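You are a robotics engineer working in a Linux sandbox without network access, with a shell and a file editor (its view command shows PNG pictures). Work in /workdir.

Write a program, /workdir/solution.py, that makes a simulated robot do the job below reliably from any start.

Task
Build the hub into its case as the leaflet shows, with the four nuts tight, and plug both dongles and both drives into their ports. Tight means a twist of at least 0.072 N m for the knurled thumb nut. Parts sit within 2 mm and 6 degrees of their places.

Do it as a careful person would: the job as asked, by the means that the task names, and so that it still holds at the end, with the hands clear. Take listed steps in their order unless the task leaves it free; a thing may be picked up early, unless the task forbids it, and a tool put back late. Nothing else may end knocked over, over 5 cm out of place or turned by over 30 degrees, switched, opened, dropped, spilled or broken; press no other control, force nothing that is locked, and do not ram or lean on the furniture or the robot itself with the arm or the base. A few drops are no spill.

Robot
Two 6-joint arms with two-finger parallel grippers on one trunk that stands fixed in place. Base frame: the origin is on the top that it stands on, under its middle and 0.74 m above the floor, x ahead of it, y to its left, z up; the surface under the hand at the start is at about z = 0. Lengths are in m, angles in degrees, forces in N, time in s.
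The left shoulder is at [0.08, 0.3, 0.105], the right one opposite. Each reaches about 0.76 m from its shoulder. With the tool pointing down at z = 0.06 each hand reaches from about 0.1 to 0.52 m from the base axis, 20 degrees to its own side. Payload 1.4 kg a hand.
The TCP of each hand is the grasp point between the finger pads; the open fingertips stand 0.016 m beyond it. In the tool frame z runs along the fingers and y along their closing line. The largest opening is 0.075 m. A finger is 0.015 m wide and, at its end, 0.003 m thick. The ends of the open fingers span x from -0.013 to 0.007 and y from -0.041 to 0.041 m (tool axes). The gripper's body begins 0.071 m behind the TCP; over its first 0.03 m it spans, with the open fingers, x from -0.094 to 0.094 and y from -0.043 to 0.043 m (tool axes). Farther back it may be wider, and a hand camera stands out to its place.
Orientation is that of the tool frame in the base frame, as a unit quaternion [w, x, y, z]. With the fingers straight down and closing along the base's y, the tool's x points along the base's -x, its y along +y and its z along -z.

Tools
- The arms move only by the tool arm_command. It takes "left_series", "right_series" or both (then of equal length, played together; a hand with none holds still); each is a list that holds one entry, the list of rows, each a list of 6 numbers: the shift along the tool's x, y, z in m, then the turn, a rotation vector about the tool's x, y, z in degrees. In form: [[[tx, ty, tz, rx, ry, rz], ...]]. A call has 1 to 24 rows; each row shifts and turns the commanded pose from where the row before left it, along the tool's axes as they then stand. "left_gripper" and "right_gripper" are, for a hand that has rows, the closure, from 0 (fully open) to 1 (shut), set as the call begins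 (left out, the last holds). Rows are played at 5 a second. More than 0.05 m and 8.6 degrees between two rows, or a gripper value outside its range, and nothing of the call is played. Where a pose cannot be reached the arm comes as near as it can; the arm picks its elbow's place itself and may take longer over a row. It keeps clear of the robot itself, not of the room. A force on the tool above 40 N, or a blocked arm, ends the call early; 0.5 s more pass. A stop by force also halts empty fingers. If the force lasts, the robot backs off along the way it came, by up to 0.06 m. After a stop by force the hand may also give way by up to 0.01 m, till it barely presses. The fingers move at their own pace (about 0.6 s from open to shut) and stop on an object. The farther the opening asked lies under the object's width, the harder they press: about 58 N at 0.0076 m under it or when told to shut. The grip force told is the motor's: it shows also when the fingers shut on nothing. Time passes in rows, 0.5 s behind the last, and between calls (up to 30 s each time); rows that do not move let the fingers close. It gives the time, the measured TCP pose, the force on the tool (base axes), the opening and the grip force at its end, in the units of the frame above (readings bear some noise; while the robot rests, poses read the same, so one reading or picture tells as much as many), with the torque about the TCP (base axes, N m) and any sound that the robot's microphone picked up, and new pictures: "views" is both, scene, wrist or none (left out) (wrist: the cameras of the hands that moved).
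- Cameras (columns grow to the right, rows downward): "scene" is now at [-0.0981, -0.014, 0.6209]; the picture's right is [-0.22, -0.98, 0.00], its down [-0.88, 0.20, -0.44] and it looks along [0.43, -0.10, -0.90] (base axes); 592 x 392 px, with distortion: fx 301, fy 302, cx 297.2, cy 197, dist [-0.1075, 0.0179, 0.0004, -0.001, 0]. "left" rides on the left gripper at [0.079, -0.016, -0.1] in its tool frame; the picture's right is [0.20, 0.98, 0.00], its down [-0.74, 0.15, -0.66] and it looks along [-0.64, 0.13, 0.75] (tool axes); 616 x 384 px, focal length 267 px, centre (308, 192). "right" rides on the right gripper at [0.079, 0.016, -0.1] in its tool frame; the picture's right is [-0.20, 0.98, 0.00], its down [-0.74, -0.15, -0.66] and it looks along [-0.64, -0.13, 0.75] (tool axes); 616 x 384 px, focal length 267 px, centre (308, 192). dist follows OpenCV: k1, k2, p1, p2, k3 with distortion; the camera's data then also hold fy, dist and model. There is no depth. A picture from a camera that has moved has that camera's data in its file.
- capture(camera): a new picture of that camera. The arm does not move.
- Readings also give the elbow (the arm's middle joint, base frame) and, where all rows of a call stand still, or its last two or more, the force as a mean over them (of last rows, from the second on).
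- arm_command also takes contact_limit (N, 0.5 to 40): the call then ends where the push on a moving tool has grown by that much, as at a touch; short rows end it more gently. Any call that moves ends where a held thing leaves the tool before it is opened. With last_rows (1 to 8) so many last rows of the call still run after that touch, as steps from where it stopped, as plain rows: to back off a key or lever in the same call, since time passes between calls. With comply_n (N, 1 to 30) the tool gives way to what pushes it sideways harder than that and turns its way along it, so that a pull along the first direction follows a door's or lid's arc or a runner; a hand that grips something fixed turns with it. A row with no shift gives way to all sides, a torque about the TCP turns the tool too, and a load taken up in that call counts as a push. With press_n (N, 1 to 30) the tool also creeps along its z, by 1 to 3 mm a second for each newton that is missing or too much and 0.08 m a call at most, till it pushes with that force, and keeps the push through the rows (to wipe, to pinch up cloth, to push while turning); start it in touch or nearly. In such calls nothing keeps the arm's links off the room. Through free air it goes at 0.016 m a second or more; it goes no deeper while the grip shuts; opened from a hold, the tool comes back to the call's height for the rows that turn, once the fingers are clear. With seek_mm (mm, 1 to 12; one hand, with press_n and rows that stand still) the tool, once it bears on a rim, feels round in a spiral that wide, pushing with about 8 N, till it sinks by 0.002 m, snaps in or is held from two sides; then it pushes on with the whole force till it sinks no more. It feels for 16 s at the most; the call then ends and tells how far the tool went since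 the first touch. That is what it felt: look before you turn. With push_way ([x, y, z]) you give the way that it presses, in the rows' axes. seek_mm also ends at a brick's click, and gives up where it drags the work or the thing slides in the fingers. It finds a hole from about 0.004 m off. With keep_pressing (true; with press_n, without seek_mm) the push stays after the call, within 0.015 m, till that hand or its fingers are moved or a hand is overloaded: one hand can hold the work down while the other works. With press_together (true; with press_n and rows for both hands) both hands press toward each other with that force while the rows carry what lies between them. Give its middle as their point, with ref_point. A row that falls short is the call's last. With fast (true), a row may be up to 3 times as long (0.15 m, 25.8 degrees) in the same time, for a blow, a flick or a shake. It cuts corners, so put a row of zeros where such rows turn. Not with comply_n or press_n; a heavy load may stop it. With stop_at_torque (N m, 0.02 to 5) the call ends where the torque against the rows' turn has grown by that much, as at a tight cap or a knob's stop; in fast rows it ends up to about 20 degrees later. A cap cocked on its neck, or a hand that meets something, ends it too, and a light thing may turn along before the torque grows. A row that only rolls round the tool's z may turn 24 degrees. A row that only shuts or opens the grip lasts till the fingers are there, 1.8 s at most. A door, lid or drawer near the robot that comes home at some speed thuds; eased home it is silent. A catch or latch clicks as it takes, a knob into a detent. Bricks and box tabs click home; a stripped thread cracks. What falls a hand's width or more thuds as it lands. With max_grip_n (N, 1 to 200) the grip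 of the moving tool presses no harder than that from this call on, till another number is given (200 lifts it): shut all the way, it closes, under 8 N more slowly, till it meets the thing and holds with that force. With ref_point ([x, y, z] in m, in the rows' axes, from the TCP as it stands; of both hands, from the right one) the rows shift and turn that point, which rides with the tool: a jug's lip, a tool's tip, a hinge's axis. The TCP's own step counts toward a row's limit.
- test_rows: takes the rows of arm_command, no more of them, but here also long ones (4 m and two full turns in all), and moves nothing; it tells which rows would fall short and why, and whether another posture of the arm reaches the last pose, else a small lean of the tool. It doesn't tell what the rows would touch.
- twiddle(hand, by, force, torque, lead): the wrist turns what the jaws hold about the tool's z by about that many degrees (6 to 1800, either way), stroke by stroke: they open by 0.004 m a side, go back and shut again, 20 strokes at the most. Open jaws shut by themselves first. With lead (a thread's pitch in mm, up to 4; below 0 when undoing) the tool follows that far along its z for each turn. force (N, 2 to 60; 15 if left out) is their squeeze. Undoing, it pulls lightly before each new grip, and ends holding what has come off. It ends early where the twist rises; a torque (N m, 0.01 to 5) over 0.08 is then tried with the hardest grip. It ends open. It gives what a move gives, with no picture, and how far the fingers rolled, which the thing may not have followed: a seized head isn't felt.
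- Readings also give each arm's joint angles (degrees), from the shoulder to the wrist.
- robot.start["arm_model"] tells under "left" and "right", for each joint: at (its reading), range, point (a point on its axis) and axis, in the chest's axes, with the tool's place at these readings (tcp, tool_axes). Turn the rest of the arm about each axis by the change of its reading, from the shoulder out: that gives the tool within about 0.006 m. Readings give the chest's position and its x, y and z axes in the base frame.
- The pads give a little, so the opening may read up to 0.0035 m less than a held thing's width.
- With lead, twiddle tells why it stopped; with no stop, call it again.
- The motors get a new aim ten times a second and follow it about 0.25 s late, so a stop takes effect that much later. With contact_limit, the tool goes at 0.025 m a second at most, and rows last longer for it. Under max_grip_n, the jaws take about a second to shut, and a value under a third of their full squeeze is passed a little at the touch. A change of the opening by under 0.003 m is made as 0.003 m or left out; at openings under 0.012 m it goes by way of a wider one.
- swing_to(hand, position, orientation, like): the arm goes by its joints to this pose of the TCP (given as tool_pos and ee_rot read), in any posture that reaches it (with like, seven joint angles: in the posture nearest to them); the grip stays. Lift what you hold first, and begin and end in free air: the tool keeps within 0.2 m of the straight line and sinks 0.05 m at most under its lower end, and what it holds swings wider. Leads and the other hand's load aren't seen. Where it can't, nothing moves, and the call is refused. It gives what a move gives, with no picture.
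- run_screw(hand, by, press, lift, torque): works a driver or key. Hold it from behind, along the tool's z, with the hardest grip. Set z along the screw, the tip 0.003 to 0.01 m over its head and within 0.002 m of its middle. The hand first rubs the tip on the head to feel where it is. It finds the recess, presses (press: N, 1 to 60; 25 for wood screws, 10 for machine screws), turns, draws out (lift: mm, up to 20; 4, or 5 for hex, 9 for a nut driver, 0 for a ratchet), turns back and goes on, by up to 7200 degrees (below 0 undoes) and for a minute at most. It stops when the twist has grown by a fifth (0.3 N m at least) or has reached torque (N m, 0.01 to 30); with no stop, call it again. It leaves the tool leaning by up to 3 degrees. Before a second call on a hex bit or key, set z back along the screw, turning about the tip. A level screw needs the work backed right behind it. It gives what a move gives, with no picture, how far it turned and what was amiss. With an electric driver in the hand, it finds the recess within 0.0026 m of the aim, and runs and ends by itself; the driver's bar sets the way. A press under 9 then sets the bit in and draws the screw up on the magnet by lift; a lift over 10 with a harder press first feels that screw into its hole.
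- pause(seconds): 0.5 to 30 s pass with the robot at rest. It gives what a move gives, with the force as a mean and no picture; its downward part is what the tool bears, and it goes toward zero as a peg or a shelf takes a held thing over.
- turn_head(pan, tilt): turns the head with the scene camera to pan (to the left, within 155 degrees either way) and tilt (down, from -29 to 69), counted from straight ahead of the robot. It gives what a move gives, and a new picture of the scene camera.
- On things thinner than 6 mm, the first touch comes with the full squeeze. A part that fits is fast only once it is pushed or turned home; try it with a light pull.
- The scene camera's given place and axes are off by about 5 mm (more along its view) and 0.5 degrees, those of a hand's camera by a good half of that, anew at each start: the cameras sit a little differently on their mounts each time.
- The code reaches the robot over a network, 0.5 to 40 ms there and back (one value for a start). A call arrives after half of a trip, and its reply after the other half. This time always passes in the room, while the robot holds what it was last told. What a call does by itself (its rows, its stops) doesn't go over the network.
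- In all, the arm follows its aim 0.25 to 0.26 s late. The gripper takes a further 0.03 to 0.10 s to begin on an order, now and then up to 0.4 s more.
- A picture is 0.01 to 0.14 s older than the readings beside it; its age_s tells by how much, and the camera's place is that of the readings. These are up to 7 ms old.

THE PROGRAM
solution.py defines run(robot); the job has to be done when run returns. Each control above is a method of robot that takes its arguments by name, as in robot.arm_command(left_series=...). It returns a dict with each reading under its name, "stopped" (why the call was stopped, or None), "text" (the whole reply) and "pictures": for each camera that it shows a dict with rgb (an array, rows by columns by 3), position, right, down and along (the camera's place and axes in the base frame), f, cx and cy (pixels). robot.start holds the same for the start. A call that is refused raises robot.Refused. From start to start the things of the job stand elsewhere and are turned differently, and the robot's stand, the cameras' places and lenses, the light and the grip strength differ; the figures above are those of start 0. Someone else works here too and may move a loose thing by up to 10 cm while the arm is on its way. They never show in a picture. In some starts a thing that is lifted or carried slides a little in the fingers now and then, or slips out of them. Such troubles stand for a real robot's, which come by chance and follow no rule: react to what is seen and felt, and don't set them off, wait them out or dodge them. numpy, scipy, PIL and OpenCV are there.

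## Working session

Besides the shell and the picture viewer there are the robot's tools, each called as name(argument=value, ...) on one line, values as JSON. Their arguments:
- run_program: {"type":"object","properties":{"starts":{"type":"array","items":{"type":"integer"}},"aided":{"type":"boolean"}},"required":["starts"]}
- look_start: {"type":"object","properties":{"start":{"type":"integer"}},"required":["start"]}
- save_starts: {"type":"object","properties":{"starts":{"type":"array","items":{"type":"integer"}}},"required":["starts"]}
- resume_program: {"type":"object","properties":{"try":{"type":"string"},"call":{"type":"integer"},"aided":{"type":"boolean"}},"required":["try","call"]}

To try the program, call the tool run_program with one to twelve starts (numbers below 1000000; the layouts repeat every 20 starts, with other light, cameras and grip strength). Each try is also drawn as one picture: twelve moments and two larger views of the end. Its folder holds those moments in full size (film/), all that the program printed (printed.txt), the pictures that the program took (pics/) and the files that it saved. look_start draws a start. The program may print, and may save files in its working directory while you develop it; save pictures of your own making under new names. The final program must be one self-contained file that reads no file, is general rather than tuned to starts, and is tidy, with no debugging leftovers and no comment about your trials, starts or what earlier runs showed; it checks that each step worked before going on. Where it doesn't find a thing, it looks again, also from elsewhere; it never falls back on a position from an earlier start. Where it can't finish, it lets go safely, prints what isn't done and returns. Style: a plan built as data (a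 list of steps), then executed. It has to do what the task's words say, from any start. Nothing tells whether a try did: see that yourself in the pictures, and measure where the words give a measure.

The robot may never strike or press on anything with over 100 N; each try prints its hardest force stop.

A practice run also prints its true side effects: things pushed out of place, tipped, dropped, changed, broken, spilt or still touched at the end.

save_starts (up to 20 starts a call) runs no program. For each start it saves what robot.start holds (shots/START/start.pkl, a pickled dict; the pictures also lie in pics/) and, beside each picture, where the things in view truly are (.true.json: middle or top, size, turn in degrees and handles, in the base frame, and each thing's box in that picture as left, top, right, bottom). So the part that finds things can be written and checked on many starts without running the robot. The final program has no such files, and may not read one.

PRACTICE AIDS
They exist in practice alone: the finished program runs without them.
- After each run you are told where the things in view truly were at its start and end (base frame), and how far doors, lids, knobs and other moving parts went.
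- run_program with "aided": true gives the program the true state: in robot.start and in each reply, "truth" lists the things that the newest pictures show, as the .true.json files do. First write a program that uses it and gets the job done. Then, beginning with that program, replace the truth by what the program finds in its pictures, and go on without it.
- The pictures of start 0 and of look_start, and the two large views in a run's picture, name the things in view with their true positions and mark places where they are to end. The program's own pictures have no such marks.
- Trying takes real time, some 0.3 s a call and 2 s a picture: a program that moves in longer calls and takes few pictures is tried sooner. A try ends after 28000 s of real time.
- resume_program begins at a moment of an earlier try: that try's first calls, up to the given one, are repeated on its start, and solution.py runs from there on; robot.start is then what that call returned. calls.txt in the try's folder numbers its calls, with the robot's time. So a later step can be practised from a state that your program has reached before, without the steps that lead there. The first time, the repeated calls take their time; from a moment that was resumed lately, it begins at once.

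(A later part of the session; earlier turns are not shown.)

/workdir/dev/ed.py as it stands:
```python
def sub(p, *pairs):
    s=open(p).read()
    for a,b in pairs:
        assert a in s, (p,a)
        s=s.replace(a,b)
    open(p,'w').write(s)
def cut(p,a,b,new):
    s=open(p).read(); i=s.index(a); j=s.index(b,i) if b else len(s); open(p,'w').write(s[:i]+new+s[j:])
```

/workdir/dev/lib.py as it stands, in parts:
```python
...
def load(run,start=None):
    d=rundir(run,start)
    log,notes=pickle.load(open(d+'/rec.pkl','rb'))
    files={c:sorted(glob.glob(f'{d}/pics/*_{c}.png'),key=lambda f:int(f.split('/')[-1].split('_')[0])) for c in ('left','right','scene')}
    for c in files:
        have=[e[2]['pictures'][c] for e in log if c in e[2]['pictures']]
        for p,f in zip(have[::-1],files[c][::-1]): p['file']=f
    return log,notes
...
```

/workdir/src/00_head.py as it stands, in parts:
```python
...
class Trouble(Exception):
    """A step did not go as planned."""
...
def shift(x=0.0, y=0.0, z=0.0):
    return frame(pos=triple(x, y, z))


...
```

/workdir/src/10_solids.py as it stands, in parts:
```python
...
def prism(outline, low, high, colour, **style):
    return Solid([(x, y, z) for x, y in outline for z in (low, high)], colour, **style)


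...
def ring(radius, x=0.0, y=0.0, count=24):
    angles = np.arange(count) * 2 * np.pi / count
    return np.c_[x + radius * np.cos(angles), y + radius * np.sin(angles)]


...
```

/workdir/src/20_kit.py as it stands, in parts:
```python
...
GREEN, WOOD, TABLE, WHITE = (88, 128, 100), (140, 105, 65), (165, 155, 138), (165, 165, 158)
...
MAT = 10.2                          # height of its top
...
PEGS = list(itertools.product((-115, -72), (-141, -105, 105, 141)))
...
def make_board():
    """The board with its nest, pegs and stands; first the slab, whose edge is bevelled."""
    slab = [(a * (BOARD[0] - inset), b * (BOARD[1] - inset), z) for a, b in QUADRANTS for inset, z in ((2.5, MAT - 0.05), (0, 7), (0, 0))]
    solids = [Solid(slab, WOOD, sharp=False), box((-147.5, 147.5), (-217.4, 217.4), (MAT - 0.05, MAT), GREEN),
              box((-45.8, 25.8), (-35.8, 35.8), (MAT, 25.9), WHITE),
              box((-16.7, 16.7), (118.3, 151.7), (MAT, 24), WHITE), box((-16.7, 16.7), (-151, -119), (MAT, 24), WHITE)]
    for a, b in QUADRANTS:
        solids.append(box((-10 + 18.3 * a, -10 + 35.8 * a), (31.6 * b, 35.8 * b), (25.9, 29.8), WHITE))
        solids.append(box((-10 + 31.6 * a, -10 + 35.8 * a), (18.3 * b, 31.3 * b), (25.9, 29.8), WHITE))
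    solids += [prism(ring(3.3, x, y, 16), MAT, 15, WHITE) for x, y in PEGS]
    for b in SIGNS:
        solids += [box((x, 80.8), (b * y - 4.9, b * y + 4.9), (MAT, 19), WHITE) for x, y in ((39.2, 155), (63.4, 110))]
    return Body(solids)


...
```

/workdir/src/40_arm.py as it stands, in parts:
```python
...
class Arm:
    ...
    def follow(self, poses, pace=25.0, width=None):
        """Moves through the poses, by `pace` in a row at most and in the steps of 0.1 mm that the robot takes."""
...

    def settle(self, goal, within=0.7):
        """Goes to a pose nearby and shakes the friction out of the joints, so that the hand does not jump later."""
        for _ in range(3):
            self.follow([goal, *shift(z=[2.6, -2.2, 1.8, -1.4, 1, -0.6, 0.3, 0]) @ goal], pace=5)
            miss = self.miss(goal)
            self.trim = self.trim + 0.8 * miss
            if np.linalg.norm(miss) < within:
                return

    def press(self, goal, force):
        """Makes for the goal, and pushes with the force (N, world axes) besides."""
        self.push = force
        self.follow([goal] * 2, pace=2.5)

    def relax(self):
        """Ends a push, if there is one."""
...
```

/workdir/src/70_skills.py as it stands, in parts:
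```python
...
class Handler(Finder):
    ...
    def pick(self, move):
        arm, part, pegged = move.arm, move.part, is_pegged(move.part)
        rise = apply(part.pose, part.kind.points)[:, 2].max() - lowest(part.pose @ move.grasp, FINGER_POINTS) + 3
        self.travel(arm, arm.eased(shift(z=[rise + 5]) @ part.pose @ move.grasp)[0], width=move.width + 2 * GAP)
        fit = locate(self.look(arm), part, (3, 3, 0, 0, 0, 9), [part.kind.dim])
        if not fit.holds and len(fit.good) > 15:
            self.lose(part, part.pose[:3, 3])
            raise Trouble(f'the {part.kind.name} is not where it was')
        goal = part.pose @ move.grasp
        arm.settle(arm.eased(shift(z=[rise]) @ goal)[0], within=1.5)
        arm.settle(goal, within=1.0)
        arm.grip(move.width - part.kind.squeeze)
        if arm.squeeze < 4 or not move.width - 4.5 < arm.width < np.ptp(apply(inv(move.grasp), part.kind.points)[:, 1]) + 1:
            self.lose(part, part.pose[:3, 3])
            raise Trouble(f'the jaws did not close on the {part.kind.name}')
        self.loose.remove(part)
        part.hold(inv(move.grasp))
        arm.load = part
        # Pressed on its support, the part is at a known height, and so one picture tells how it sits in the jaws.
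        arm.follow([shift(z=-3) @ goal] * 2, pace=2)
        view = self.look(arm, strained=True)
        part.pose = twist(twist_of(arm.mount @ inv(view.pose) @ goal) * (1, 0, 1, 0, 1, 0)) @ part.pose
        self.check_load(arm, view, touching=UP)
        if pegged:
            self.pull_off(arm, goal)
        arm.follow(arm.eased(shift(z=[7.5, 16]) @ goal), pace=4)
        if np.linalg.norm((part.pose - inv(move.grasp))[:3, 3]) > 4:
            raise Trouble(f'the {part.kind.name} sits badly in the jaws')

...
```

```bash
cd /workdir && cat src/60_moves.py && cat dev/harness.py && cat dev/ed.py && cat dev/x_hook.py
```

```text
# ---------------------------------------------------------------- choosing grasps

TILTS = np.array([-38, -30, -20, -10, -5, 0, 2.5, 5, 10, 15, 20, 25, 30, 34, 38])
YAWS = np.arange(0, 360, 15)
GAP = 4.0                   # between an open finger and the part
STEADY = 22                 # a round part rights itself from this many degrees
# How far off its middle, how far askew and how much higher up a part may be taken, as a rule and where it lies in a corner.
PROPER = (0, -2, 2, -3.5, 3.5), (0,), (0,)
CRAMPED = (0, -2, 2, -3.5, 3.5, -5, 5, -9, 9), (0, -10, 10, -20, 20, -32, 32, -45, 45), (0, 1.6)


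def is_upright(part):
    return lean_of(part.pose) < 20


def lowest(poses, points):
    return apply(poses, points)[..., 2].min(-1)


def is_pegged(part):
    return part.kind.is_round and lowest(part.pose, part.kind.points) > MAT + 3


def rested(kind, poses):
    """The poses into which parts of this kind would settle from these, and by how many degrees they turn for that."""
    axes = poses[:, :3, 2] * np.where(kind.flips & (poses[:, 2:3, 2] < 0), -1, 1)
    leans = np.degrees(np.arccos(np.clip(axes[:, 2], -1, 1)))
    nearest = np.abs(leans[:, None] - kind.rests).argmin(1)
    yaws = heading(axes) + 90 if kind.is_round else heading(poses[:, :3, 0])
    places = shift(*poses[:, :2, 3].T, ground_at(poses[:, :3, 3]) + kind.heights[nearest])
    return places @ spin(z=yaws) @ spin(x=kind.rests[nearest]), np.abs(leans - kind.rests[nearest])


def at_rest(kind, pose):
    return Part(kind, rested(kind, pose[None])[0][0])


def tumbles(poses):
    """How often a resting part has to be tipped over till it stands upright."""
    return np.ceil((lean_of(poses) - 20) / 90)


def pinches(part, skews):
    """For each width that level jaws can close on, the yaws of the tool at which they do."""
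    if part.kind.is_round and abs(part.pose[2, 2]) > 0.9:
        # A spacer binds least on its peg when it is taken askew to the board.
        return [(part.kind.widths[0], YAWS[YAWS % 45 > 0] if is_pegged(part) else YAWS)]
    return [(width, heading(part.pose[:3, axis]) + np.add(*grid((-90, 90), skews)))
            for axis, width in part.kind.widths.items() if abs(part.pose[2, axis]) < 0.2]


def grasps(part, yaws, tilts, offsets=0.0, raises=0.0):
    """The tool's poses for pinching the part, that far off its middle and that much above the proper depth."""
    middle, (sine, cosine) = part.pose[:3, 3], (np.sin(np.radians(tilts)), np.cos(np.radians(tilts)))
    depth = min(part.kind.depth if is_upright(part) else 4.5, middle[2] - ground_at(middle) - 0.9) - raises
    tools = (frame(pos=middle) @ spin(z=yaws) @ shift(x=offsets) @ attitude(0, tilts)
             @ shift(-3 * sine, 0, (depth - 2.5 * np.abs(sine)) / cosine - TIP[2]))
    return shift(z=np.maximum(0, ground_at(middle) + 0.6 - lowest(tools, FINGER))) @ tools


def tilt_of(tools):
    return np.degrees(np.arctan2(-tools[..., 2, 0], -tools[..., 2, 2]))


class Move:
    """One way of taking a part: the arm, the tool's pose on the part, the part's width there, and where the part goes."""

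    def __init__(self, arm, part, grasp, width, goal, merit):
        self.arm, self.part, self.grasp, self.width, self.goal, self.merit = arm, part, grasp, width, goal, merit


def best_of(moves):
    return max((move for move in moves if move and np.isfinite(move.merit)), key=lambda move: move.merit, default=None)


class Planner:
    """Rates the ways in which the arms can move one part, or could if it lay elsewhere."""

    def __init__(self, bench, part):
        self.arms, self.failed = bench.arms, bench.failed
        self.terrains = [bench.terrain(margin, without=part) for margin in (0.5, 2, 5)]
        self.guard = bench.guard(10)

    def rate(self, arm, tools, width, back=6 * UP, care=1.0):
        """How good the tool's poses are for the joints and the fingers; minus infinity where they won't do.

        An arm is the stiffer and the more exact the less it reaches out; `care` tells how much that counts.
        """
        leeway = np.minimum(arm.leeway(tools), arm.leeway(frame(pos=back) @ tools)).min(1)
        reach = np.linalg.norm(tools[:, :2, 3] - arm.foot[:2], axis=1)
        merits = np.where(leeway > LEEWAY, 0.1 * np.minimum(leeway, 12) - care * (reach / 300) ** 2, -np.inf)
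        merits -= 0.002 * np.abs(arm.joints_for(tools)[:, 5])
        for failed in self.failed:
            merits -= 5 * np.exp(-np.linalg.norm((tools - failed)[:, :3] / (0.7, 0.7, 0.7, 40), axis=(1, 2)) ** 2)
        points, fits = np.vstack([hand_points(width + 2 * GAP), hand_points(width + 1)[:2 * len(FINGER_POINTS)]]), np.isfinite(merits)
        fits[fits] = self.guard.room(tools[fits], PALM_POINTS) > 0
        for terrain, loss in zip(self.terrains, (np.inf, 4, 1.5)):
            fits[fits] = terrain.room(tools[fits], points) > 0.3
            merits[~fits] -= loss
        return merits

    def picks(self, part, choices=PROPER):
        """For each arm and width, the grasps that it can take the part with, and their merits."""
        offsets, skews, raises = choices
        for arm, (width, yaws) in itertools.product(self.arms, pinches(part, skews)):
            yaws, tilts, aside, higher = grid(yaws, TILTS, offsets, raises)
            tools = grasps(part, yaws, tilts, aside, higher)
            across, core = (apply(inv(tools) @ part.pose, points) for points in (part.kind.points, part.kind.core))
            bite = np.minimum(TIP[2] - core[..., 2], 5.5 - np.abs(core[..., 0])).max(1)
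            merits = self.rate(arm, tools, width) - 0.8 * np.abs(aside) - 3 * higher - np.ptp(across[..., 1], axis=1) + width
            merits -= np.where(bite > 1.2, 2 * np.maximum(2.2 - bite, 0), np.inf) + 0.1 * part.kind.is_round * np.maximum(tilts - 20, 0)
            sight = np.linspace(TIP, arm.mount[:3, 3], 30)[2:]
            merits -= 3 * (self.terrains[0].room(tools, sight) < 0)
            keep = np.isfinite(merits)
            if keep.any():
                yield arm, width, inv(part.pose) @ tools[keep], merits[keep]

    def to_seat(self, part, seat, back, liking):
        """The best move straight to the seat, which the part enters from `back`. `liking` rates the tool's poses there."""
        moves, seats = [], seat @ spin(z=YAWS if part.kind.is_round else [0])
        for arm, width, holds, merits in self.picks(part) if is_upright(part) else []:
            pick, way = grid(range(len(holds)), range(len(seats)))
            tools = seats[way] @ holds[pick]
            merits = merits[pick] + liking(arm, tools)
            # Of the grasps that put the tool in the same pose at the seat, only the best one is worth rating.
            order = np.argsort(-merits)
            some = order[np.unique(np.round(tools[order].reshape(-1, 16), 2) + 0.0, axis=0, return_index=True)[1]]
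            merits = merits[some] + self.rate(arm, shift(z=1.2) @ tools[some], width, back, care=2.5)
            k = some[merits.argmax()]
            moves.append(Move(arm, part, holds[pick[k]], width, seats[way[k]], merits.max()))
        return best_of(moves)

    def to_ground(self, part, spot, picks=None):
        """For each arm and each way its hand may face, the move to the spot that leaves the part most nearly upright."""
        moves, kind = [], part.kind
        for arm, width, holds, merits in picks or self.picks(part):
            turned = attitude(0, TILTS)[:, None] @ inv(holds)
            settled, turns = rested(kind, turned.reshape(-1, 4, 4))
            losses = 20 * tumbles(settled) + np.where(turns > (STEADY if kind.is_round else 6), np.inf, 0.15 * turns)
            merits = merits - losses.reshape(len(TILTS), -1) - 0.02 * np.abs(TILTS[:, None] - 10)
            holds, turned, merits = holds[merits.argmax(1)], turned[np.arange(len(TILTS)), merits.argmax(1)], merits.max(1)
            turned[:, :3, 3] = 0
            under = np.minimum(lowest(turned, kind.points), lowest(turned @ holds, FINGER_POINTS) - 0.5)
            for yaw in YAWS[::2]:
                goals = frame(pos=spot) @ spin(z=yaw) @ shift(z=-under) @ turned
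                rated = np.where(self.terrains[2].room(goals, kind.points) > -1, merits + self.rate(arm, goals @ holds, width), -np.inf)
                moves.append(Move(arm, part, holds[rated.argmax()], width, goals[rated.argmax()], rated.max()))
        return sorted((move for move in moves if np.isfinite(move.merit)), key=lambda move: -move.merit)

    def stopover(self, part, spots, *seating):
        """A move to one of the spots, from which the part can go on to its seat or be tipped nearer to upright."""
        for spot in spots:
            moves = self.to_ground(part, spot)[:12 if part.kind.is_round else None]
            for move in moves:
                laid = at_rest(part.kind, move.goal)
                if is_upright(laid):
                    further = self.to_seat(laid, *seating)
                else:
                    further = best_of(other for other in self.to_ground(laid, spot)
                                      if tumbles(at_rest(part.kind, other.goal).pose) < tumbles(laid.pose))
                move.merit += further.merit if further else -np.inf
                if further and part.kind.is_round and is_upright(laid):
                    return move
            if best_of(moves):
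                return best_of(moves)
        return None




# ================================================================ development harness
import pickle as _pk, io as _io, base64 as _b64, zlib as _zl, time as _time, traceback as _tb
np.set_printoptions(precision=2, suppress=True, linewidth=200)
_G = globals()
_NAMES = ['Solid', 'Body', 'Part', 'Kind', 'Arm', 'Chain', 'Bench', 'Worker', 'View', 'Move', 'SHORT', 'LONG', 'NUT', 'HUB', 'COVER', 'DONGLE', 'RED_DRIVE', 'BLUE_DRIVE']
def _table():
    t = {n: _G[n] for n in _NAMES}
    for n in _NAMES[10:]: t[n + '.s'] = _G[n].solids
    for s in SIGNS: t['F%d' % s] = FINGERS[s]
    return t
def dumps(obj):
    ids = {id(v): k for k, v in _table().items()}
    class P(_pk.Pickler):
        def persistent_id(s, o):
            if type(o).__name__ in ('Rec', 'Fake'): return 'robot'
            return ids.get(id(o))
    f = _io.BytesIO(); P(f).dump(obj); return _zl.compress(f.getvalue())
def loads(data, robot=None):
    t = dict(_table(), robot=robot)
    class U(_pk.Unpickler):
        def persistent_load(s, k): return t[k]
    w = U(_io.BytesIO(_zl.decompress(data))).load(); [a.__dict__.setdefault(k, v) for a in w.arms for k, v in dict(mate=w.arms[a is w.arms[0]], push=np.zeros(3), heard='', sign=1 if a.side == 'left' else -1).items()]; return w
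class Rec:
    def __init__(s, robot):
        s._r = robot; s.start = robot.start; s.Refused = robot.Refused
        s.log = [('start', {}, s._slim(robot.start))]; s.notes = []; s.lines = []; s.base = 0
    def _slim(s, r):
        d = dict(r); d['pictures'] = {k: {a: b for a, b in p.items() if a != 'rgb'} for k, p in r.get('pictures', {}).items()}
        return d
    def __getattr__(s, name):
        f = getattr(s._r, name)
        def g(**k):
            r = f(**k); s.log.append((name, k, s._slim(r)))
            odd = [f'{key}: {r[key]}' for key in r if not key.startswith(('left_', 'right_', 'chest', 'head', 'left joints', 'right joints')) and key not in ('text', 'pictures', 'truth', 'clock', 'stopped', 'taken')]
            if odd or r.get('stopped'): say('   !', name, r.get('stopped'), odd)
            return r
        return g
    def save(s):
        _pk.dump((s.log, s.notes), open('rec.pkl', 'wb')); open('log.txt', 'w').write('\n'.join(s.lines) + '\n')
REC = None
def say(*a):
    if REC is not None: REC.lines.append(f'[{REC.base + len(REC.log) - 1}] ' + ' '.join(str(round(float(x), 2)) if isinstance(x, (float, np.floating)) else str(x) for x in a))
def wrap(cls, name, before=None, after=None):
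    if not hasattr(cls, name): return
    f = getattr(cls, name)
    def g(self, *a, **k):
        if REC is None: return f(self, *a, **k)
        if before: before(self, *a, **k)
        try: r = f(self, *a, **k)
        except Trouble as e:
            if not getattr(e, 'told', 0): say('  TROUBLE in', name, ':', e); e.told = 1
            raise
        if after: after(self, r, *a, **k)
        return r
    setattr(cls, name, g)
LAST = {}
def _fit_done(self, r, view, bodies, wanted, free, *a, **k):
    LAST['fit'] = self
wrap(Fit, '__init__', after=_fit_done)
def _moved(fit):
    return ' '.join(str(twist_of(inv(p) @ t.pose)) for t, p in fit.poses.items())
def snap(self, arm, view, tag):
    last = max(i for i, e in enumerate(REC.log) if arm.side in e[2]['pictures'])
    REC.notes.append(dict(tag=tag, call=last, side=arm.side, pose=view.pose, mount=view.mount, state=dumps(self)))
def _looked(self, view, arm, *a, **k):
    f = LAST['fit']; say('    look', arm.side, 'note', len(REC.notes), 'placed' if view.placed else 'NOT PLACED', 'share', f.share, 'n', len(f.good), _moved(f)); snap(self, arm, view, 'look')
wrap(Bench, 'look', after=_looked)
_locate = locate
def locate(view, part, *a):
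    f = _locate(view, part, *a)
    import sys
    if REC is not None and sys._getframe(1).f_code.co_name in ('pick', 'confirm', 'screw'):
        self = sys._getframe(1).f_locals['self']; arm = [a for a in self.arms if a.mount is view.mount][0]
        say('    locate', part.kind.name, 'note', len(REC.notes), 'share', f.share, 'n', len(f.good), part.pose[:3, 3], _moved(f))
        keep = self.loose; self.loose = keep + [part] * (part not in keep); snap(self, arm, view, 'locate'); self.loose = keep
    return f
def _loaded(self, r, arm, view, *a, **k):
    f = r; say('    load', 'note', len(REC.notes), 'share', f.share, 'n', len(f.good), arm.load and arm.load.pose[:3, 3], _moved(f)); snap(self, arm, view, 'load')
wrap(Worker, 'check_load', after=_loaded)
def _yt(T): return np.array([heading(-T[:3, 0]), np.degrees(np.arctan2(-T[2, 0], -T[2, 2]))])
wrap(Worker, 'pick', before=lambda s, m: say('  pick', m.part.kind.name, m.arm.side, m.part.pose[:3, 3], 'lean', lean_of(m.part.pose), 'yaw,tilt', _yt(m.part.pose @ m.grasp), '->', m.goal[:3, 3], _yt(m.goal @ m.grasp), 'merit', m.merit))
wrap(Arm, 'approach', after=lambda s, r, goal, *a, **k: say('    approached', s.miss(goal), 'trim', s.trim))
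wrap(Arm, 'grip', after=lambda s, r, w, *a, **k: say('    grip', w, s.width, REC.log[-1][2][s.side + '_finger_force']))
wrap(Arm, 'find_mount', after=lambda s, r: say('  mount', s.side, s.mount[:3, 3], LAST['fit'].share))
wrap(Bench, 'get_bearings', after=lambda s, r, arm: say('  errors', arm.errors[:24]))
for _n in ('fly', 'put_down', 'stack', 'screw', 'plug_in', 'fetch', 'stopover', 'find', 'pick', 'clear_hands'): wrap(Worker, _n)
RESUME = None
def checkpoint(worker, index):
    say('CHECKPOINT', index); open(f'state_{index}_{REC.base + len(REC.log) - 1}.bin', 'wb').write(dumps(worker))
def dev_run(robot):
    if RESUME:
        first, REC.base, data = RESUME; worker = loads(_b64.b64decode(data), robot); first = FIRST or first
    else:
        first = 0; worker = Worker(robot); worker.prepare()
    say('MISSING', [k.name for k, _ in worker.missing])
    try:
        for index, step in list(enumerate(PLAN))[first:STOP]:
            checkpoint(worker, index); say('STEP', index, step[0], step[1].name, step[2][:3, 3])
            worker.carry_out(*step)
        checkpoint(worker, STOP or 18)
    finally:
        if STOP is None: worker.finish()
STOP = FIRST = None
def run(robot):
    global REC
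    REC = Rec(robot); t = _time.process_time()
    try: dev_run(REC)
    except Trouble as e: say('ENDED', e)
    except Exception: say(_tb.format_exc()[-900:])
    say('cpu', _time.process_time() - t); REC.save(); print('\n'.join([l for l in REC.lines if 'RETRY' in l or 'ENDED' in l or 'Error' in l or 'MISSING [\'' in l][-6:] + [l for l in REC.lines if 'STEP' in l][-1:])[-600:])
def sub(p, *pairs):
    s=open(p).read()
    for a,b in pairs:
        assert a in s, (p,a)
        s=s.replace(a,b)
    open(p,'w').write(s)
def cut(p,a,b,new):
    s=open(p).read(); i=s.index(a); j=s.index(b,i) if b else len(s); open(p,'w').write(s[:i]+new+s[j:])
def dev_run(robot):
    w = Worker(robot)
    dice = np.random.default_rng(int(abs(w.arms[0].base[0, 3]) * 1e4))
    for arm in w.arms: w.get_bearings(arm)
    B = np.array(next(t['centre'] for t in robot.start['truth'] if 'board' in t['name'])) * (1, 1, 0)
    def truth(peg):
        for e in REC.log[::-1]:
            c = [t for t in e[2].get('truth') or [] if 'short spacer' in t['name'] and np.linalg.norm(1000 * (t['centre'] - B) - peg) < 25]
            if c: return 1000 * (c[0]['centre'] - B) - peg, c[0]['yaw'], c[0].get('tilt')
    def offset(arm, peg):
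        v = w.look(arm, strained=True); return apply(inv(v.pose @ inv(arm.mount)), peg)
    for part in [p for p in w.loose if p.kind is SHORT]:
        peg = part.pose[:3, 3].copy(); arm = w.arms[int(peg[1] < 0)]; first = True
        for trial in range(9):
            d, yaw0, tilt = truth(peg)
            if tilt > 8 or np.linalg.norm(d) > 1.8: say('RES gone', d, tilt); break
            rel = dice.choice([0, 45]); side = dice.choice([-1, 1]); off = dice.choice([0, 0.9, 1.4]); lean = dice.choice([10., 15., 20.])
            tools = grasps(part, rel + 90 * np.arange(4), np.full(4, lean))
            centre = tools[Planner(w, part).rate(arm, tools, 7.5).argmax()]
            if first: w.travel(arm, shift(z=14) @ centre, width=15.5); first = False
            else: arm.follow([shift(z=14) @ arm.pose, shift(z=14) @ centre])
            w.look(arm)
            goal = centre @ shift(y=-side * off)
            arm.settle(shift(z=9) @ goal, within=1.5); arm.settle(goal, within=0.8)
            arm.grip(2.5); arm.follow([shift(z=-3) @ goal] * 2, pace=2); after = offset(arm, peg); d, yaw1, tilt = truth(peg)
            hooked = abs(after[1]) > 1.2 and np.linalg.norm(d[:2]) > 0.5
            say('RES close rel', rel, 'yaw0', yaw0, 'after', after[1], 'w', arm.width, arm.squeeze, 'd', d, 'HOOKED' if hooked else '')
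            if hooked or trial == 8:
                w.loose.remove(part); part.hold(inv(goal) @ part.pose); arm.load = part; n = len(REC.log)
                try:
                    w.pull_off(arm, centre); say('RES pulled', len(REC.log) - n, arm.miss(centre), arm.force)
                    arm.follow(arm.eased(shift(z=[7, 16]) @ centre), pace=4)
                    w.check_load(arm, w.look(arm)); say('RES   up', arm.miss(centre), arm.force, truth(peg), part.pose[:3, 3])
                    spot = shift(25 * (peg[0] > -100) + 25, 0.45 * np.sign(peg[1]) * (abs(peg[1]) - 105), 0)
                    arm.follow([shift(z=25) @ centre, shift(-20, 0, 25) @ centre, shift(-20, 0, -4) @ centre]); w.let_go(arm)
                except Trouble as e: say('RES FAILED', e, truth(peg))
                break
            arm.grip(15.5); w.look(arm)
        w.rise(arm)
```

```bash
cd /workdir && cat src/30_view.py
```

```text
# ---------------------------------------------------------------- pictures


def tone(rgb):
    """Log brightness and two log colour ratios: their differences do not depend on the light."""
    logs = np.log(np.asarray(rgb, np.float32) + 12)
    return np.stack([logs.mean(-1), logs[..., 0] - logs[..., 1], logs[..., 2] - logs[..., 1]], -1)


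GAMMA = 2.0
TONE_TRUST = 1 / np.array([0.3, 0.12, 0.12]) ** 2


class Outline:
    """Points on the visible edges of bodies, each with the change of tone expected across it."""

    def __init__(self, owner, points, along, contrast, side):
        self.owner, self.points, self.along, self.contrast, self.side = owner, points, along, contrast, side

    def pick(self, keep):
        return Outline(*(field[keep] for field in (self.owner, self.points, self.along, self.contrast, self.side)))


class View:
    """One picture, with the camera's pose in the world and (for a hand camera) on its tool."""

    def __init__(self, picture, pose=None, mount=None):
        self.rgb = np.asarray(picture['rgb'], np.float32)
        self.size = np.array(self.rgb.shape[1::-1])
        self.focal = np.array([picture['f'], picture.get('fy', picture['f'])])
        self.centre = np.array([picture['cx'], picture['cy']]) - 0.5
        if np.any(picture.get('dist', 0)):
            lens = np.array([[self.focal[0], 0, self.centre[0]], [0, self.focal[1], self.centre[1]], [0, 0, 1]])
            self.rgb = cv2.undistort(self.rgb, lens, np.array(picture['dist'], float))
        axes = Rotation.from_matrix(np.c_[picture['right'], picture['down'], picture['along']]).as_matrix()
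        self.given = frame(axes, 1000 * np.array(picture['position']))
        self.pose = self.given if pose is None else pose
        self.mount, self.placed, self.bodies = mount, False, []

    def relative(self, body):
        return inv(self.mount if body.held else self.pose) @ body.pose

    def pixels(self, points):
        return points[..., :2] / np.maximum(points[..., 2:], 1e-3) * self.focal + self.centre

    def rays(self, pixels):
        return np.concatenate([(pixels - self.centre) / self.focal, np.ones(pixels.shape[:-1] + (1,))], -1)

    def on_level(self, pixels, height):
        """Where the pixels' rays meet a level plane."""
        rays = self.rays(pixels) @ self.pose[:3, :3].T
        return self.pose[:3, 3] + rays * (height - self.pose[2, 3]) / np.minimum(rays[..., 2:], -1e-6)

    def inside(self, pixels, margin=0):
        return np.all((pixels >= margin) & (pixels <= self.size - 1 - margin), axis=-1)

    def sample(self, pixels, image=None):
        pixels = pixels.astype(np.float32)
        image = self.rgb if image is None else image
        return cv2.remap(image, pixels[..., 0], pixels[..., 1], cv2.INTER_LINEAR, borderMode=cv2.BORDER_REPLICATE)

    def cast(self, bodies, pixels):
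        """Depth, colour and index of the body that the model shows at each pixel."""
        depth, colour, owner = np.full(len(pixels), np.inf), np.zeros((len(pixels), 3)), np.full(len(pixels), -1)
        rays, (u, v) = self.rays(pixels), pixels.T.copy()
        for index, body in enumerate(bodies):
            pose = self.relative(body)
            origin = inv(pose)[:3, 3]
            for solid in body.solids:
                corners = apply(pose, solid.points)
                if corners[:, 2].max() < 1:
                    continue
                near = np.arange(len(pixels))
                if corners[:, 2].min() > 1:
                    spots = self.pixels(corners)
                    (left, top), (right, bottom) = spots.min(0), spots.max(0)
                    near = np.flatnonzero((u >= left) & (u <= right) & (v >= top) & (v <= bottom))
                if len(near):
                    found, paint = solid.cast(origin, rays[near] @ pose[:3, :3])
                    nearer = found < depth[near]
                    near = near[nearer]
                    depth[near], colour[near], owner[near] = found[nearer], paint[nearer], index
        return depth, colour, owner

    def outline(self, bodies, wanted, spacing=3.0, gap=2.0):
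        """The edges of the `wanted` bodies that should show clearly, given all `bodies`."""
        parts = []
        for index, body in enumerate(bodies):
            if body not in wanted:
                continue
            pose = self.relative(body)
            origin = inv(pose)[:3, 3]
            ends = []
            for solid in body.solids:
                if solid.sharp:
                    front = (solid.planes[:, :3] @ origin + solid.planes[:, 3] > 0)[solid.sides]
                    ends.append(solid.ends[(front[:, 0] != front[:, 1]) | (front.all(1) & solid.painted)])
            if not ends:
                continue
            ends = np.concatenate(ends)
            along = ends[:, 1] - ends[:, 0]
            cuts = np.ceil(np.linalg.norm(along, axis=1) / 12).astype(int)
            edge = np.repeat(np.arange(len(ends)), cuts)
            along = along[edge] / cuts[edge, None]
            first = ends[edge, 0] + along * (np.arange(len(edge)) - (np.cumsum(cuts) - cuts)[edge])[:, None]
            a, b = apply(pose, first), apply(pose, first + along)
            length = np.linalg.norm(self.pixels(a) - self.pixels(b), axis=1)
            length *= (np.minimum(a[:, 2], b[:, 2]) > 15) & self.inside(self.pixels((a + b) / 2), -40)
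            total = np.cumsum(length)
            marks = np.arange(spacing / 2, total[-1], spacing)
            edge = np.searchsorted(total, marks)
            points = first[edge] + along[edge] * (1 - (total[edge] - marks) / length[edge])[:, None]
            parts.append((np.full(len(edge), index), points, unit(along[edge])))
        if not parts:
            parts = [(np.zeros(0, int), np.zeros((0, 3)), np.zeros((0, 3)))]
        owner, points, along = (np.concatenate(field) for field in zip(*parts))
        line = Outline(owner, points, along, np.zeros((len(owner), 3)), np.ones(len(owner)))
        spots, normals, placed = self.place(bodies, line)
        offsets = np.array([-gap, -0.3, 0.3, gap])
        probes = spots[:, None] + offsets[:, None] * normals[:, None]
        depth, colour, _ = self.cast(bodies, probes.reshape(-1, 2))
        depth, colour = depth.reshape(-1, 4) - placed[:, 2:], colour.reshape(-1, 4, 3)
        line.contrast = tone(colour[:, 2]) - tone(colour[:, 1])
        line.side = np.where(np.abs(depth[:, 1]) < np.abs(depth[:, 2]), 1.0, -1.0)
        seen = (depth[:, 1:3].min(1) > -1.5) & (np.abs(depth[:, 1:3]).min(1) < 2.5) & np.isfinite(depth).all(1)
        clean = np.all((colour[:, 0] == colour[:, 1]) & (colour[:, 2] == colour[:, 3]), axis=1)
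        return line.pick(seen & clean & (line.contrast ** 2 @ TONE_TRUST > 1.35) & self.inside(spots, 3))

    def place(self, bodies, line):
        """Where the outline's points fall in the picture, the normals there, and the points in camera axes."""
        poses = np.array([self.relative(body) for body in bodies])[line.owner]
        points = np.einsum('nij,nj->ni', poses[:, :3, :3], line.points) + poses[:, :3, 3]
        spots = self.pixels(points)
        tangent = unit(self.pixels(points + 0.1 * np.einsum('nij,nj->ni', poses[:, :3, :3], line.along)) - spots)
        return spots, tangent[:, ::-1] * (1, -1), points

    def edges(self, spots, normals, contrast, reach):
        """How far along each normal the expected edge lies, and how clear it is (0 to 1)."""
        if not len(spots):
            return np.zeros(0), np.zeros(0)
        steps = np.arange(-reach - 3, reach + 3.01, 0.5)
        probes = spots[:, None] + steps[:, None] * normals[:, None]
        aside = (normals[:, ::-1] * (0.7, -0.7))[:, None]
        profile = (self.sample(probes - aside) + self.sample(probes + aside)) / 2
        tones = tone(profile)
        change = tones[:, 8:-4] - tones[:, 4:-8]
        match = np.einsum('nsk,nk->ns', change, contrast * TONE_TRUST) / (contrast ** 2 @ TONE_TRUST)[:, None]
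        peak = np.zeros(match.shape, bool)
        peak[:, 1:-1] = (match[:, 1:-1] >= match[:, :-2]) & (match[:, 1:-1] > match[:, 2:])
        merit = np.clip(match, 0, 0.6) * peak * np.exp(-0.5 * (steps[6:-6] / reach) ** 2)
        best, rows = merit.argmax(1), np.arange(len(spots))
        window = np.maximum(profile[rows[:, None], best[:, None] + np.arange(2, 11)], 0) ** GAMMA
        slope = np.einsum('nsk,nk->ns', np.diff(window, axis=1), window[:, -2] - window[:, 1])
        slope = np.maximum(slope - 0.2 * slope.max(1, keepdims=True), 0) + 1e-9
        offset = steps[best + 6] + slope @ np.arange(-1.75, 2, 0.5) / slope.sum(1)
        clear = np.clip(match[rows, best] * peak[rows, best] / 0.3 - 0.4, 0, 1)
        return offset, clear * self.inside(spots + offset[:, None] * normals, 2)

    def agreement(self, spots, normals, contrast, blur):
        """How well the picture shows the expected edges at spots (trials by points), up to 1 for each."""
        tones = tone(cv2.GaussianBlur(self.rgb, (0, 0), blur))
        change = self.sample(spots + 1.7 * blur * normals, tones) - self.sample(spots - 1.7 * blur * normals, tones)
        match = np.einsum('tnk,nk->tn', change, contrast * TONE_TRUST) / (contrast ** 2 @ TONE_TRUST)
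        return np.clip(match / 0.6, -0.3, 1) * self.inside(spots, 2)


class Fit:
    """Moves the view or bodies until the outlines of the `wanted` bodies lie on the edges in the picture.

    `free` maps each thing that may move to how far it may be off: six deviations along and about its own
    axes, or several mixtures of these as columns. `values` holds the moves found, in units of these deviations.
    """

    def __init__(self, view, bodies, wanted, free, reaches=(3, 2, 1.5), search=(), spacing=3.0, gap=1.5):
        self.view, self.bodies, self.wanted, self.gap = view, bodies, wanted, gap
        self.poses = {thing: thing.pose for thing in free}
        self.roots = [spread if np.ndim(spread) == 2 else np.diag(spread)[:, np.flatnonzero(spread)] for spread in free.values()]
        self.values = np.zeros(sum(root.shape[1] for root in self.roots))
        if search:
            self.search(search)
        for reach in reaches:
            self.refine(reach, spacing)

    def put(self, values):
        first = 0
        for (thing, pose), root in zip(self.poses.items(), self.roots):
            thing.pose = pose @ twist(root @ values[first:first + root.shape[1]])
            first += root.shape[1]

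    def undo(self):
        self.put(0 * self.values)

    def linearise(self, spacing):
        """The outline, its spots and normals in the picture, and how the spots move with the values."""
        line = self.view.outline(self.bodies, self.wanted, spacing, self.gap)
        spots, normals, _ = self.view.place(self.bodies, line)
        slopes = np.zeros((len(self.values),) + spots.shape)
        for k, nudge in enumerate(0.01 * np.eye(len(self.values))):
            self.put(self.values + nudge)
            slopes[k] = (self.view.place(self.bodies, line)[0] - spots) / 0.01
        self.put(self.values)
        return line, spots, normals, slopes

    def search(self, blurs, trials=3000):
        """Tries many values, ever closer round the best ones, on ever sharper pictures."""
        line, spots, normals, slopes = self.linearise(2.0)
        if not len(spots):
            return
        some = slice(None, None, len(spots) // 150 + 1)
        spots, normals, contrast, slopes = spots[some], normals[some], line.contrast[some], slopes[:, some]
        effect, ways = np.linalg.eigh(np.einsum('ank,bnk->ab', slopes, slopes) / len(spots))
        dice, best, stride = np.random.default_rng(0), np.zeros((1, len(effect))), np.full(len(effect), 1.3)
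        for blur in blurs:
            tried = best[dice.integers(len(best), size=trials)] + (dice.normal(size=(trials, len(effect))) * stride) @ ways.T
            tried = np.vstack([best, tried])
            score = self.view.agreement(spots + np.tensordot(tried, slopes, 1), normals, contrast, blur).mean(1)
            best = tried[np.argsort(0.004 * (tried ** 2).sum(1) - score)[:12]]
            stride = np.minimum(0.5, 0.6 * blur / np.sqrt(np.abs(effect) + 1e-9))
        self.values = best[0]
        self.put(self.values)

    def refine(self, reach, spacing):
        line, spots, normals, slopes = self.linearise(spacing)
        offset, clear = self.view.edges(spots, normals, line.contrast, reach)
        slopes = np.einsum('ank,nk->na', slopes, normals)
        step = np.zeros(len(self.values))
        for scale in np.geomspace(reach, max(reach / 4, 0.45), 6):
            weight = clear / (1 + ((offset - slopes @ step) / scale) ** 2) ** 2 / 0.5 ** 2 * spacing / 3
            information = (slopes.T * weight) @ slopes + np.eye(len(step))
            step = np.linalg.solve(information, (slopes.T * weight) @ offset - self.values)
        self.values, self.covariance = self.values + step, np.linalg.inv(information)
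        self.put(self.values)
        self.owner, self.good = line.owner, (np.abs(offset - slopes @ step) < 0.8) & (clear > 0.3)
        self.share = self.good.sum() / (len(self.good) + 3)
        self.holds = self.share >= min(0.4, 0.2 + 20 / (len(self.good) + 3))
```

```bash
cd /workdir && cp -r src old/src_039 && python - <<'E'
exec(open('/workdir/dev/ed.py').read())
sub('src/20_kit.py', ("""    solids += [prism(ring(3.3, x, y, 16), MAT, 15, WHITE) for x, y in PEGS]
""", """    for x, y in PEGS:
        solids += [prism(ring(3.3, x, y, 16), MAT, 15, WHITE), prism(ring(1.5, x, y, 8), 15, 19, WHITE, sharp=False)]
"""))
cut('src/40_arm.py', '    def settle(', '    def press(', '''    def settle(self, goal, within=0.7):
        """Goes to a pose nearby and shakes the friction out of the joints, lest the hand jump later. Tells whether the way was free."""
        trim = self.trim
        for _ in range(3):
            self.follow([goal, *shift(z=[2.6, -2.2, 1.8, -1.4, 1, -0.6, 0.3, 0]) @ goal], pace=5)
            miss = self.miss(goal)
            self.trim = self.trim + 0.8 * miss
            if np.linalg.norm(miss) < within:
                break
        free = np.linalg.norm(miss) < 3
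        if not free:
            self.trim = trim
        return free

''')
sub('src/70_skills.py', ("""        arm.settle(goal, within=1.0)
""", """        if not arm.settle(goal, within=1.0) and part.kind.is_round:
            raise Trouble(f'the hand does not get down to the {part.kind.name}')
"""))
E
cat dev/plans.py | head -50; dev/build.sh; cat dev/g.sh dev/resume.sh; ls runs | tail -5; ls runs/039* | head
```

```text
"""plans.py : the first move for each awkward loose part of each layout"""
exec(open('/workdir/dev/lay.py').read().rsplit("\nif __"+"name__",1)[0])
import time
S=states()
for k in [int(a) for a in sys.argv[1:]] or sorted(S):
    f,w=S[k]
    for p in list(w.loose):
        if p.kind is LONG:
            t=time.time(); seat=PLAN[5][2]; seating=CASE@seat,(mouth_of(LONG,seat)+4)*UP,lambda arm, tools: outward(tools) - 0.08 * np.abs(tilt_of(tools) - 12)
            P=Planner(w,p); m=P.to_seat(p,*seating); how='direct'
            if not m: m=P.stopover(p,w.free_spots(p),*seating); how='stopover'
            if not m:
                try: m=w.lay_aside(p,list(P.picks(p,CRAMPED))); how='dislodge'
                except Trouble: how='NONE'
            if m:
                T=p.pose@m.grasp
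                if how!='direct' or m.merit<-7: print(k,p.pose[:3,3],how,m.arm.side,'yaw %.0f tilt %.0f tip z %.1f'%(heading(-T[:3,0]),tilt_of(T),apply(T,TIP)[2]),'part in tool',inv(m.grasp)[:3,3],'merit %.1f'%m.merit,'%.1fs'%(time.time()-t))
            else: print(k,p.pose[:3,3],how)
1886 solution.py
#!/bin/bash
# g.sh run start from to [pattern] [width]
f=$(ls -d /workdir/runs/$(printf %03d $1)_start$2)/log.txt
awk -v a=$3 -v b=$4 '{n=substr($1,2)+0; if ($1 ~ /^\[[0-9]+\]$/) c=n; if (c>=a && c<=b) print}' $f | grep -E "${5:-.}" | sed 's/  */ /g; s/\[ /[/g; s/ \]/]/g' | cut -c1-${6:-170}
#!/bin/bash
# resume.sh run start step [stop] [extra files]: builds a program that goes on from that checkpoint, prints the call
cd /workdir; f=$(ls runs/$(printf %03d $1)_start$2/state_$3_*.bin | head -1); call=$(basename $f .bin | cut -d_ -f3)
echo "RESUME = ($3, $call, '$(base64 -w0 $f)'); STOP = ${4:-None}" > /tmp/resume.py
dev/build.sh "${@:5}" /tmp/resume.py; echo "try $(basename $(dirname $f)) call $call"
039_start51
039_start52
039_start53
039_start56
039_start59
runs/039_start40:
calls.txt
film
film.png
log.txt
pics
printed.txt
rec.pkl
solution.py
state_0_102.bin
```

```bash
cd /workdir && grep -h ' tight ' runs/039_start*/log.txt | sed 's/  */ /g; s/\[ /[/g; s/ \]/]/g' | awk '{print $3,$4, $(NF-4), $(NF-3),$(NF-2),$(NF-1),$NF}' | head -44 | paste - - ; python - <<'E'
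import pickle
log,notes=pickle.load(open('/workdir/runs/039_start40/rec.pkl','rb'))
for e in log[::-1]:
    t=[t for t in e[2].get('truth') or [] if 'nut' in t['name']]
    if t: print(t[0]); break
print(len(log), log[-1][2]['clock'])
E
```

```text
0.2 0.1 0.13 0.1 0.13 0.29] 62	0.25 0.09 0.02 0.1 0.18 0.34] 66
0.25 0.1 0.13 0.14 0.17 0.27] 63	0.24 0.1 0.14 0.13 0.1 0.3] 65
0.26 0.07 0.11 0.14 0.14 0.27] 63	0.17 0.07 0.12 0.16 0.1 0.25] 62
0.15 0.07 0.07 0.1 0.07 0.22] 62	0.3 0.09 0.09 0.16 0.13 0.24] 64
0.21 0.08 0.11 0.11 0.21 0.28] 64	0.17 0.07 0.11 0.09 0.14 0.35] 63
0.19 0.08 0.19 0.16 0.18 0.23] 64	0.22 0.07 0.03 0.1 0.08 0.23] 62
0.23 0.1 0.12 0.08 0.11 0.24] 62	0.18 0.1 0.17 0.15 0.15 0.26] 63
0.19 0.1 0.08 0.16 0.21 0.26] 63	0.16 0.09 0.13 0.21 0.2 0.29] 67
0.25 0.08 0.11 0.15 0.16 0.32] 65	0.35 0.08 0.13 0.09 0.19 0.29] 63
0.21 0.1 0.15 0.18 0.11 0.25] 65	0.35 0.08 0.06 0.07 0.1 0.22] 63
0.23 0.08 0.14 0.16 0.17 0.29] 65	0.14 0.07 0.1 0.09 0.14 0.24] 62
0.31 0.08 0.07 0.18 0.14 0.32] 63	0.22 0.08 0.21 0.07 0.19 0.32] 66
0.2 0.09 0.11 0.15 0.13 0.3] 72	0.2 0.07 0.04 0.14 0.19 0.3] 64
0.15 0.08 0.1 0.05 0.11 0.23] 62	0.15 0.07 0.04 0.11 0.07 0.26] 63
0.08 0.09 0.11 0.14 0.13 0.31] 63	0.26 0.09 0.08 0.13 0.12 0.24] 62
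0.2 0.09 0.15 0.18 0.1 0.26] 67	0.21 0.1 0.06 0.13 0.14 0.24] 63
0.16 0.07 0.09 0.14 0.12 0.24] 62	0.2 0.07 0.12 0.08 0.09 0.22] 64
0.16 0.08 0.18 0.13 0.16 0.23] 65	0.22 0.06 0.06 0.1 0.09 0.23] 63
0.16 0.07 0.15 0.16 0.16 0.28] 65	0.21 0.07 0.08 0.17 0.19 0.22] 64
0.18 0.07 0.08 0.09 0.12 0.32] 63	0.32 0.07 0.14 0.16 0.16 0.25] 65
0.24 0.08 0.11 0.11 0.21 0.29] 63	0.27 0.09 0. 0.13 0.15 0.25] 63
0.24 0.08 0.09 -0.07 0.14 0.22] 62	0.22 0.08 0.08 0.13 0.14 0.26] 63
{'name': 'knurled thumb nut', 'centre': [0.287, 0.023, 0.061], 'size': [0.012, 0.012, 0.009], 'yaw': 36.0, 'tilt': 0, 'foot_top_z': [0.056, 0.065]}
1204 2218.3
```

```bash
cd /workdir && cat > dev/twists.py <<'E'
import pickle, glob, re, sys, numpy as np
from scipy.spatial.transform import Rotation as R
np.set_printoptions(precision=2,suppress=True,linewidth=200)
seqs=[]
for d in sorted(sum((glob.glob(f'/workdir/runs/{int(r):03d}_start*') for r in sys.argv[1:]),[])):
    try: log,_=pickle.load(open(d+'/rec.pkl','rb'))
    except Exception: continue
    L=open(d+'/log.txt').read().split('\n')
    for l in L:
        if ' tight ' not in l: continue
        c=int(l[1:l.index(']')]); n=int(l.split()[-1]) if l.split()[-1].isdigit() else None
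        if n is None or c>=len(log): continue
        side='left' if 'left_series' in log[c][1] else 'right'
        s=[];i=c-1
        while len(s)<n and i>0:
            k=log[i][1].get(side+'_series')
            if k and len(k[0])==4 and abs(sum(r[5] for r in k[0]))>20 and log[i][2][side+'_finger_force']>8 and log[i][2][side+'_grip_width']>0.006:
                s.append((log[i][2][side+'_wrist_torque'][2],log[i][2][side+'_finger_force'],log[i][2][side+'_joint angles'][-1], log[i][2][side+'_wrist_force'][2]))
            i-=1
        seqs.append((d[-11:],side,np.array(s[::-1]),log[c][2][side+'_wrist_torque'][2]))
print(len(seqs))
res=np.concatenate([s[8:-6,0]-np.median(s[:,0]) for _,_,s,_ in seqs])
print('free: n',len(res),'sd',res.std(),'quantiles',np.quantile(res,[0.001,.01,.1,.5,.9,.99,.999]),'max',np.sort(res)[-8:])
A=np.array([s[-14:,0]-np.median(s[:,0]) for _,_,s,_ in seqs]); print('mean before the end',A.mean(0).round(3)); print('sd',A.std(0).round(3))
a=np.array([t-np.median(s[:,0]) for _,_,s,t in seqs]); print('after',a.mean(),a.std(),np.sort(a)[:8])
print('counts',np.bincount([len(s) for _,_,s,_ in seqs])[55:], min(len(s) for _,_,s,_ in seqs))
B=np.array([s[:61,0]-np.median(s[:,0]) for _,_,s,_ in seqs if len(s)>=61]); print('mean from the start',B.mean(0).round(3))
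print('grip',np.quantile([s[-1,1] for _,_,s,_ in seqs],[0,.1,.5,.9,1]))
g=np.array([s[-1,1] for _,_,s,_ in seqs]); print('corr with grip',np.corrcoef(g,a)[0,1],np.corrcoef(g,A[:,-1])[0,1])
E
python dev/twists.py 33 34 35 36 37 39
```

```text
115
free: n 5751 sd 0.030569525214633315 quantiles [-0.16 -0.11 -0.04  0.    0.03  0.06  0.11] max [0.11 0.11 0.11 0.11 0.11 0.12 0.12 0.12]
mean before the end [-0.01 -0.01 -0.01  0.   -0.   -0.    0.    0.    0.    0.01  0.03  0.05  0.06  0.18]
sd [0.04 0.03 0.03 0.03 0.03 0.04 0.03 0.03 0.04 0.04 0.04 0.04 0.04 0.04]
after 0.13 0.05860330900287932 [-0.01  0.    0.03  0.03  0.04  0.05  0.06  0.07]
counts [ 0  0  0  0  0  0  1 26 34 22 16  5  4  0  2  3  0  1  0  0  0  0  0  0  0  1] 61
mean from the start [-0.01 -0.   -0.   -0.01 -0.01 -0.   -0.01 -0.   -0.01 -0.   -0.01 -0.   -0.01 -0.01 -0.01 -0.01 -0.01 -0.   -0.01 -0.01 -0.01 -0.   -0.   -0.01 -0.   -0.01 -0.01 -0.01 -0.   -0.01  0.   -0.   -0.01
 -0.   -0.   -0.   -0.01 -0.   -0.01 -0.01 -0.01 -0.01 -0.01 -0.   -0.   -0.   -0.   -0.   -0.01 -0.01 -0.   -0.   -0.01 -0.   -0.   -0.01 -0.   -0.   -0.    0.01  0.04]
grip [32.5  35.88 40.4  47.34 50.1 ]
corr with grip -0.07837935007975033 0.161333973385166
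```

```bash
cd /workdir; grep -l -i crack runs/*/log.txt runs/*/calls.txt 2>/dev/null | head; grep -l twiddle runs/*/calls.txt | head; python - <<'E'
import pickle
log,notes=pickle.load(open('/workdir/runs/039_start40/rec.pkl','rb'))
L=[l for l in open('/workdir/runs/039_start40/log.txt') if ' tight ' in l]
c=int(L[0][1:L[0].index(']')])
for i in range(c-8,c+3):
    n,k,r=log[i]; s='left' if 'left_series' in k else 'right'
    print(i,n,len(k.get(s+'_series',[[]])[0]),round(sum(x[5] for x in k.get(s+'_series',[[]])[0]),1),r['clock'],r[s+'_wrist_torque'],r[s+'_wrist_force'],r[s+'_joint angles'][-1],r[s+'_grip_width'],r[s+'_finger_force'])
print(log[c][2]['text'])
E
```

```text
runs/014_start7/calls.txt
runs/016_start7/calls.txt
532 arm_command 9 0.0 1048.3 [-0.01, -0.01, -0.02] [0.6, -0.2, 0.0] 101.9 0.0187 0.1
533 arm_command 1 0.0 1049.2 [0.03, 0.01, 0.04] [0.0, 0.1, 0.4] 101.9 0.0103 39.9
534 arm_command 4 30.1 1050.6 [0.18, -0.01, 0.13] [1.0, -3.1, 0.0] 72.1 0.0103 39.9
535 arm_command 4 29.9 1052.0 [0.11, -0.07, 0.1] [5.2, -6.4, 1.3] 44.0 0.0103 40.1
536 arm_command 4 30.2 1053.3 [0.12, -0.05, 0.13] [0.1, 1.0, 0.1] 17.0 0.0103 40.1
537 arm_command 4 30.0 1054.7 [-0.11, -0.04, 0.1] [-4.2, 4.9, 0.0] -9.8 0.0103 39.8
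538 arm_command 4 30.0 1056.0 [-0.07, -0.1, 0.13] [-5.2, 8.6, 1.0] -36.5 0.0103 40.5
539 arm_command 4 30.0 1057.5 [-0.05, -0.2, 0.29] [-3.5, 4.2, 0.2] -63.8 0.0103 40.3
540 arm_command 1 7.0 1058.2 [0.05, -0.08, 0.2] [2.9, -6.0, 1.0] -70.5 0.0103 40.3
541 arm_command 1 0.0 1059.4 [-0.03, -0.02, 0.05] [-1.0, -0.7, 0.3] -70.6 0.0182 0.0
542 arm_command 2 -1.1 1060.3 [0.03, -0.01, 0.06] [0.2, -1.9, 0.3] -70.6 0.0182 0.1
clock: 1058.2
left_tool_pos: [0.2843, 0.0076, 0.0766]
left_ee_rot: [0.024, 0.903, 0.428, -0.003]
left_wrist_force: [2.9, -6.0, 1.0]
left_wrist_torque: [0.05, -0.08, 0.2]
left_grip_width: 0.0103
left_finger_force: 40.3
left_joint angles: [58.7, 22.1, 0.0, 88.9, 66.3, 89.4, -70.5]
left_elbow: [0.122, 0.1979, 0.35]
right_tool_pos: [0.2686, -0.4576, 0.1891]
right_ee_rot: [0.189, 0.35, 0.914, -0.074]
right_wrist_force: [0.9, 0.2, -0.4]
right_wrist_torque: [-0.01, 0.03, 0.0]
right_grip_width: 0.014
right_finger_force: 0.1
right_joint angles: [-36.4, -12.5, 0.0, 101.5, 67.8, 92.4, 5.0]
right_elbow: [0.03, -0.278, 0.363]
left joints allow a turn about the tool's z of: [40.0, -200.0]
chest position: [0.0, 0.0002, 0.1051]
chest axes: [[1.0, 0.0, 0.0], [0.0, 1.0, 0.0], [0.0, 0.0, 1.0]]
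head pan, tilt: [8.2, 51.9]
```

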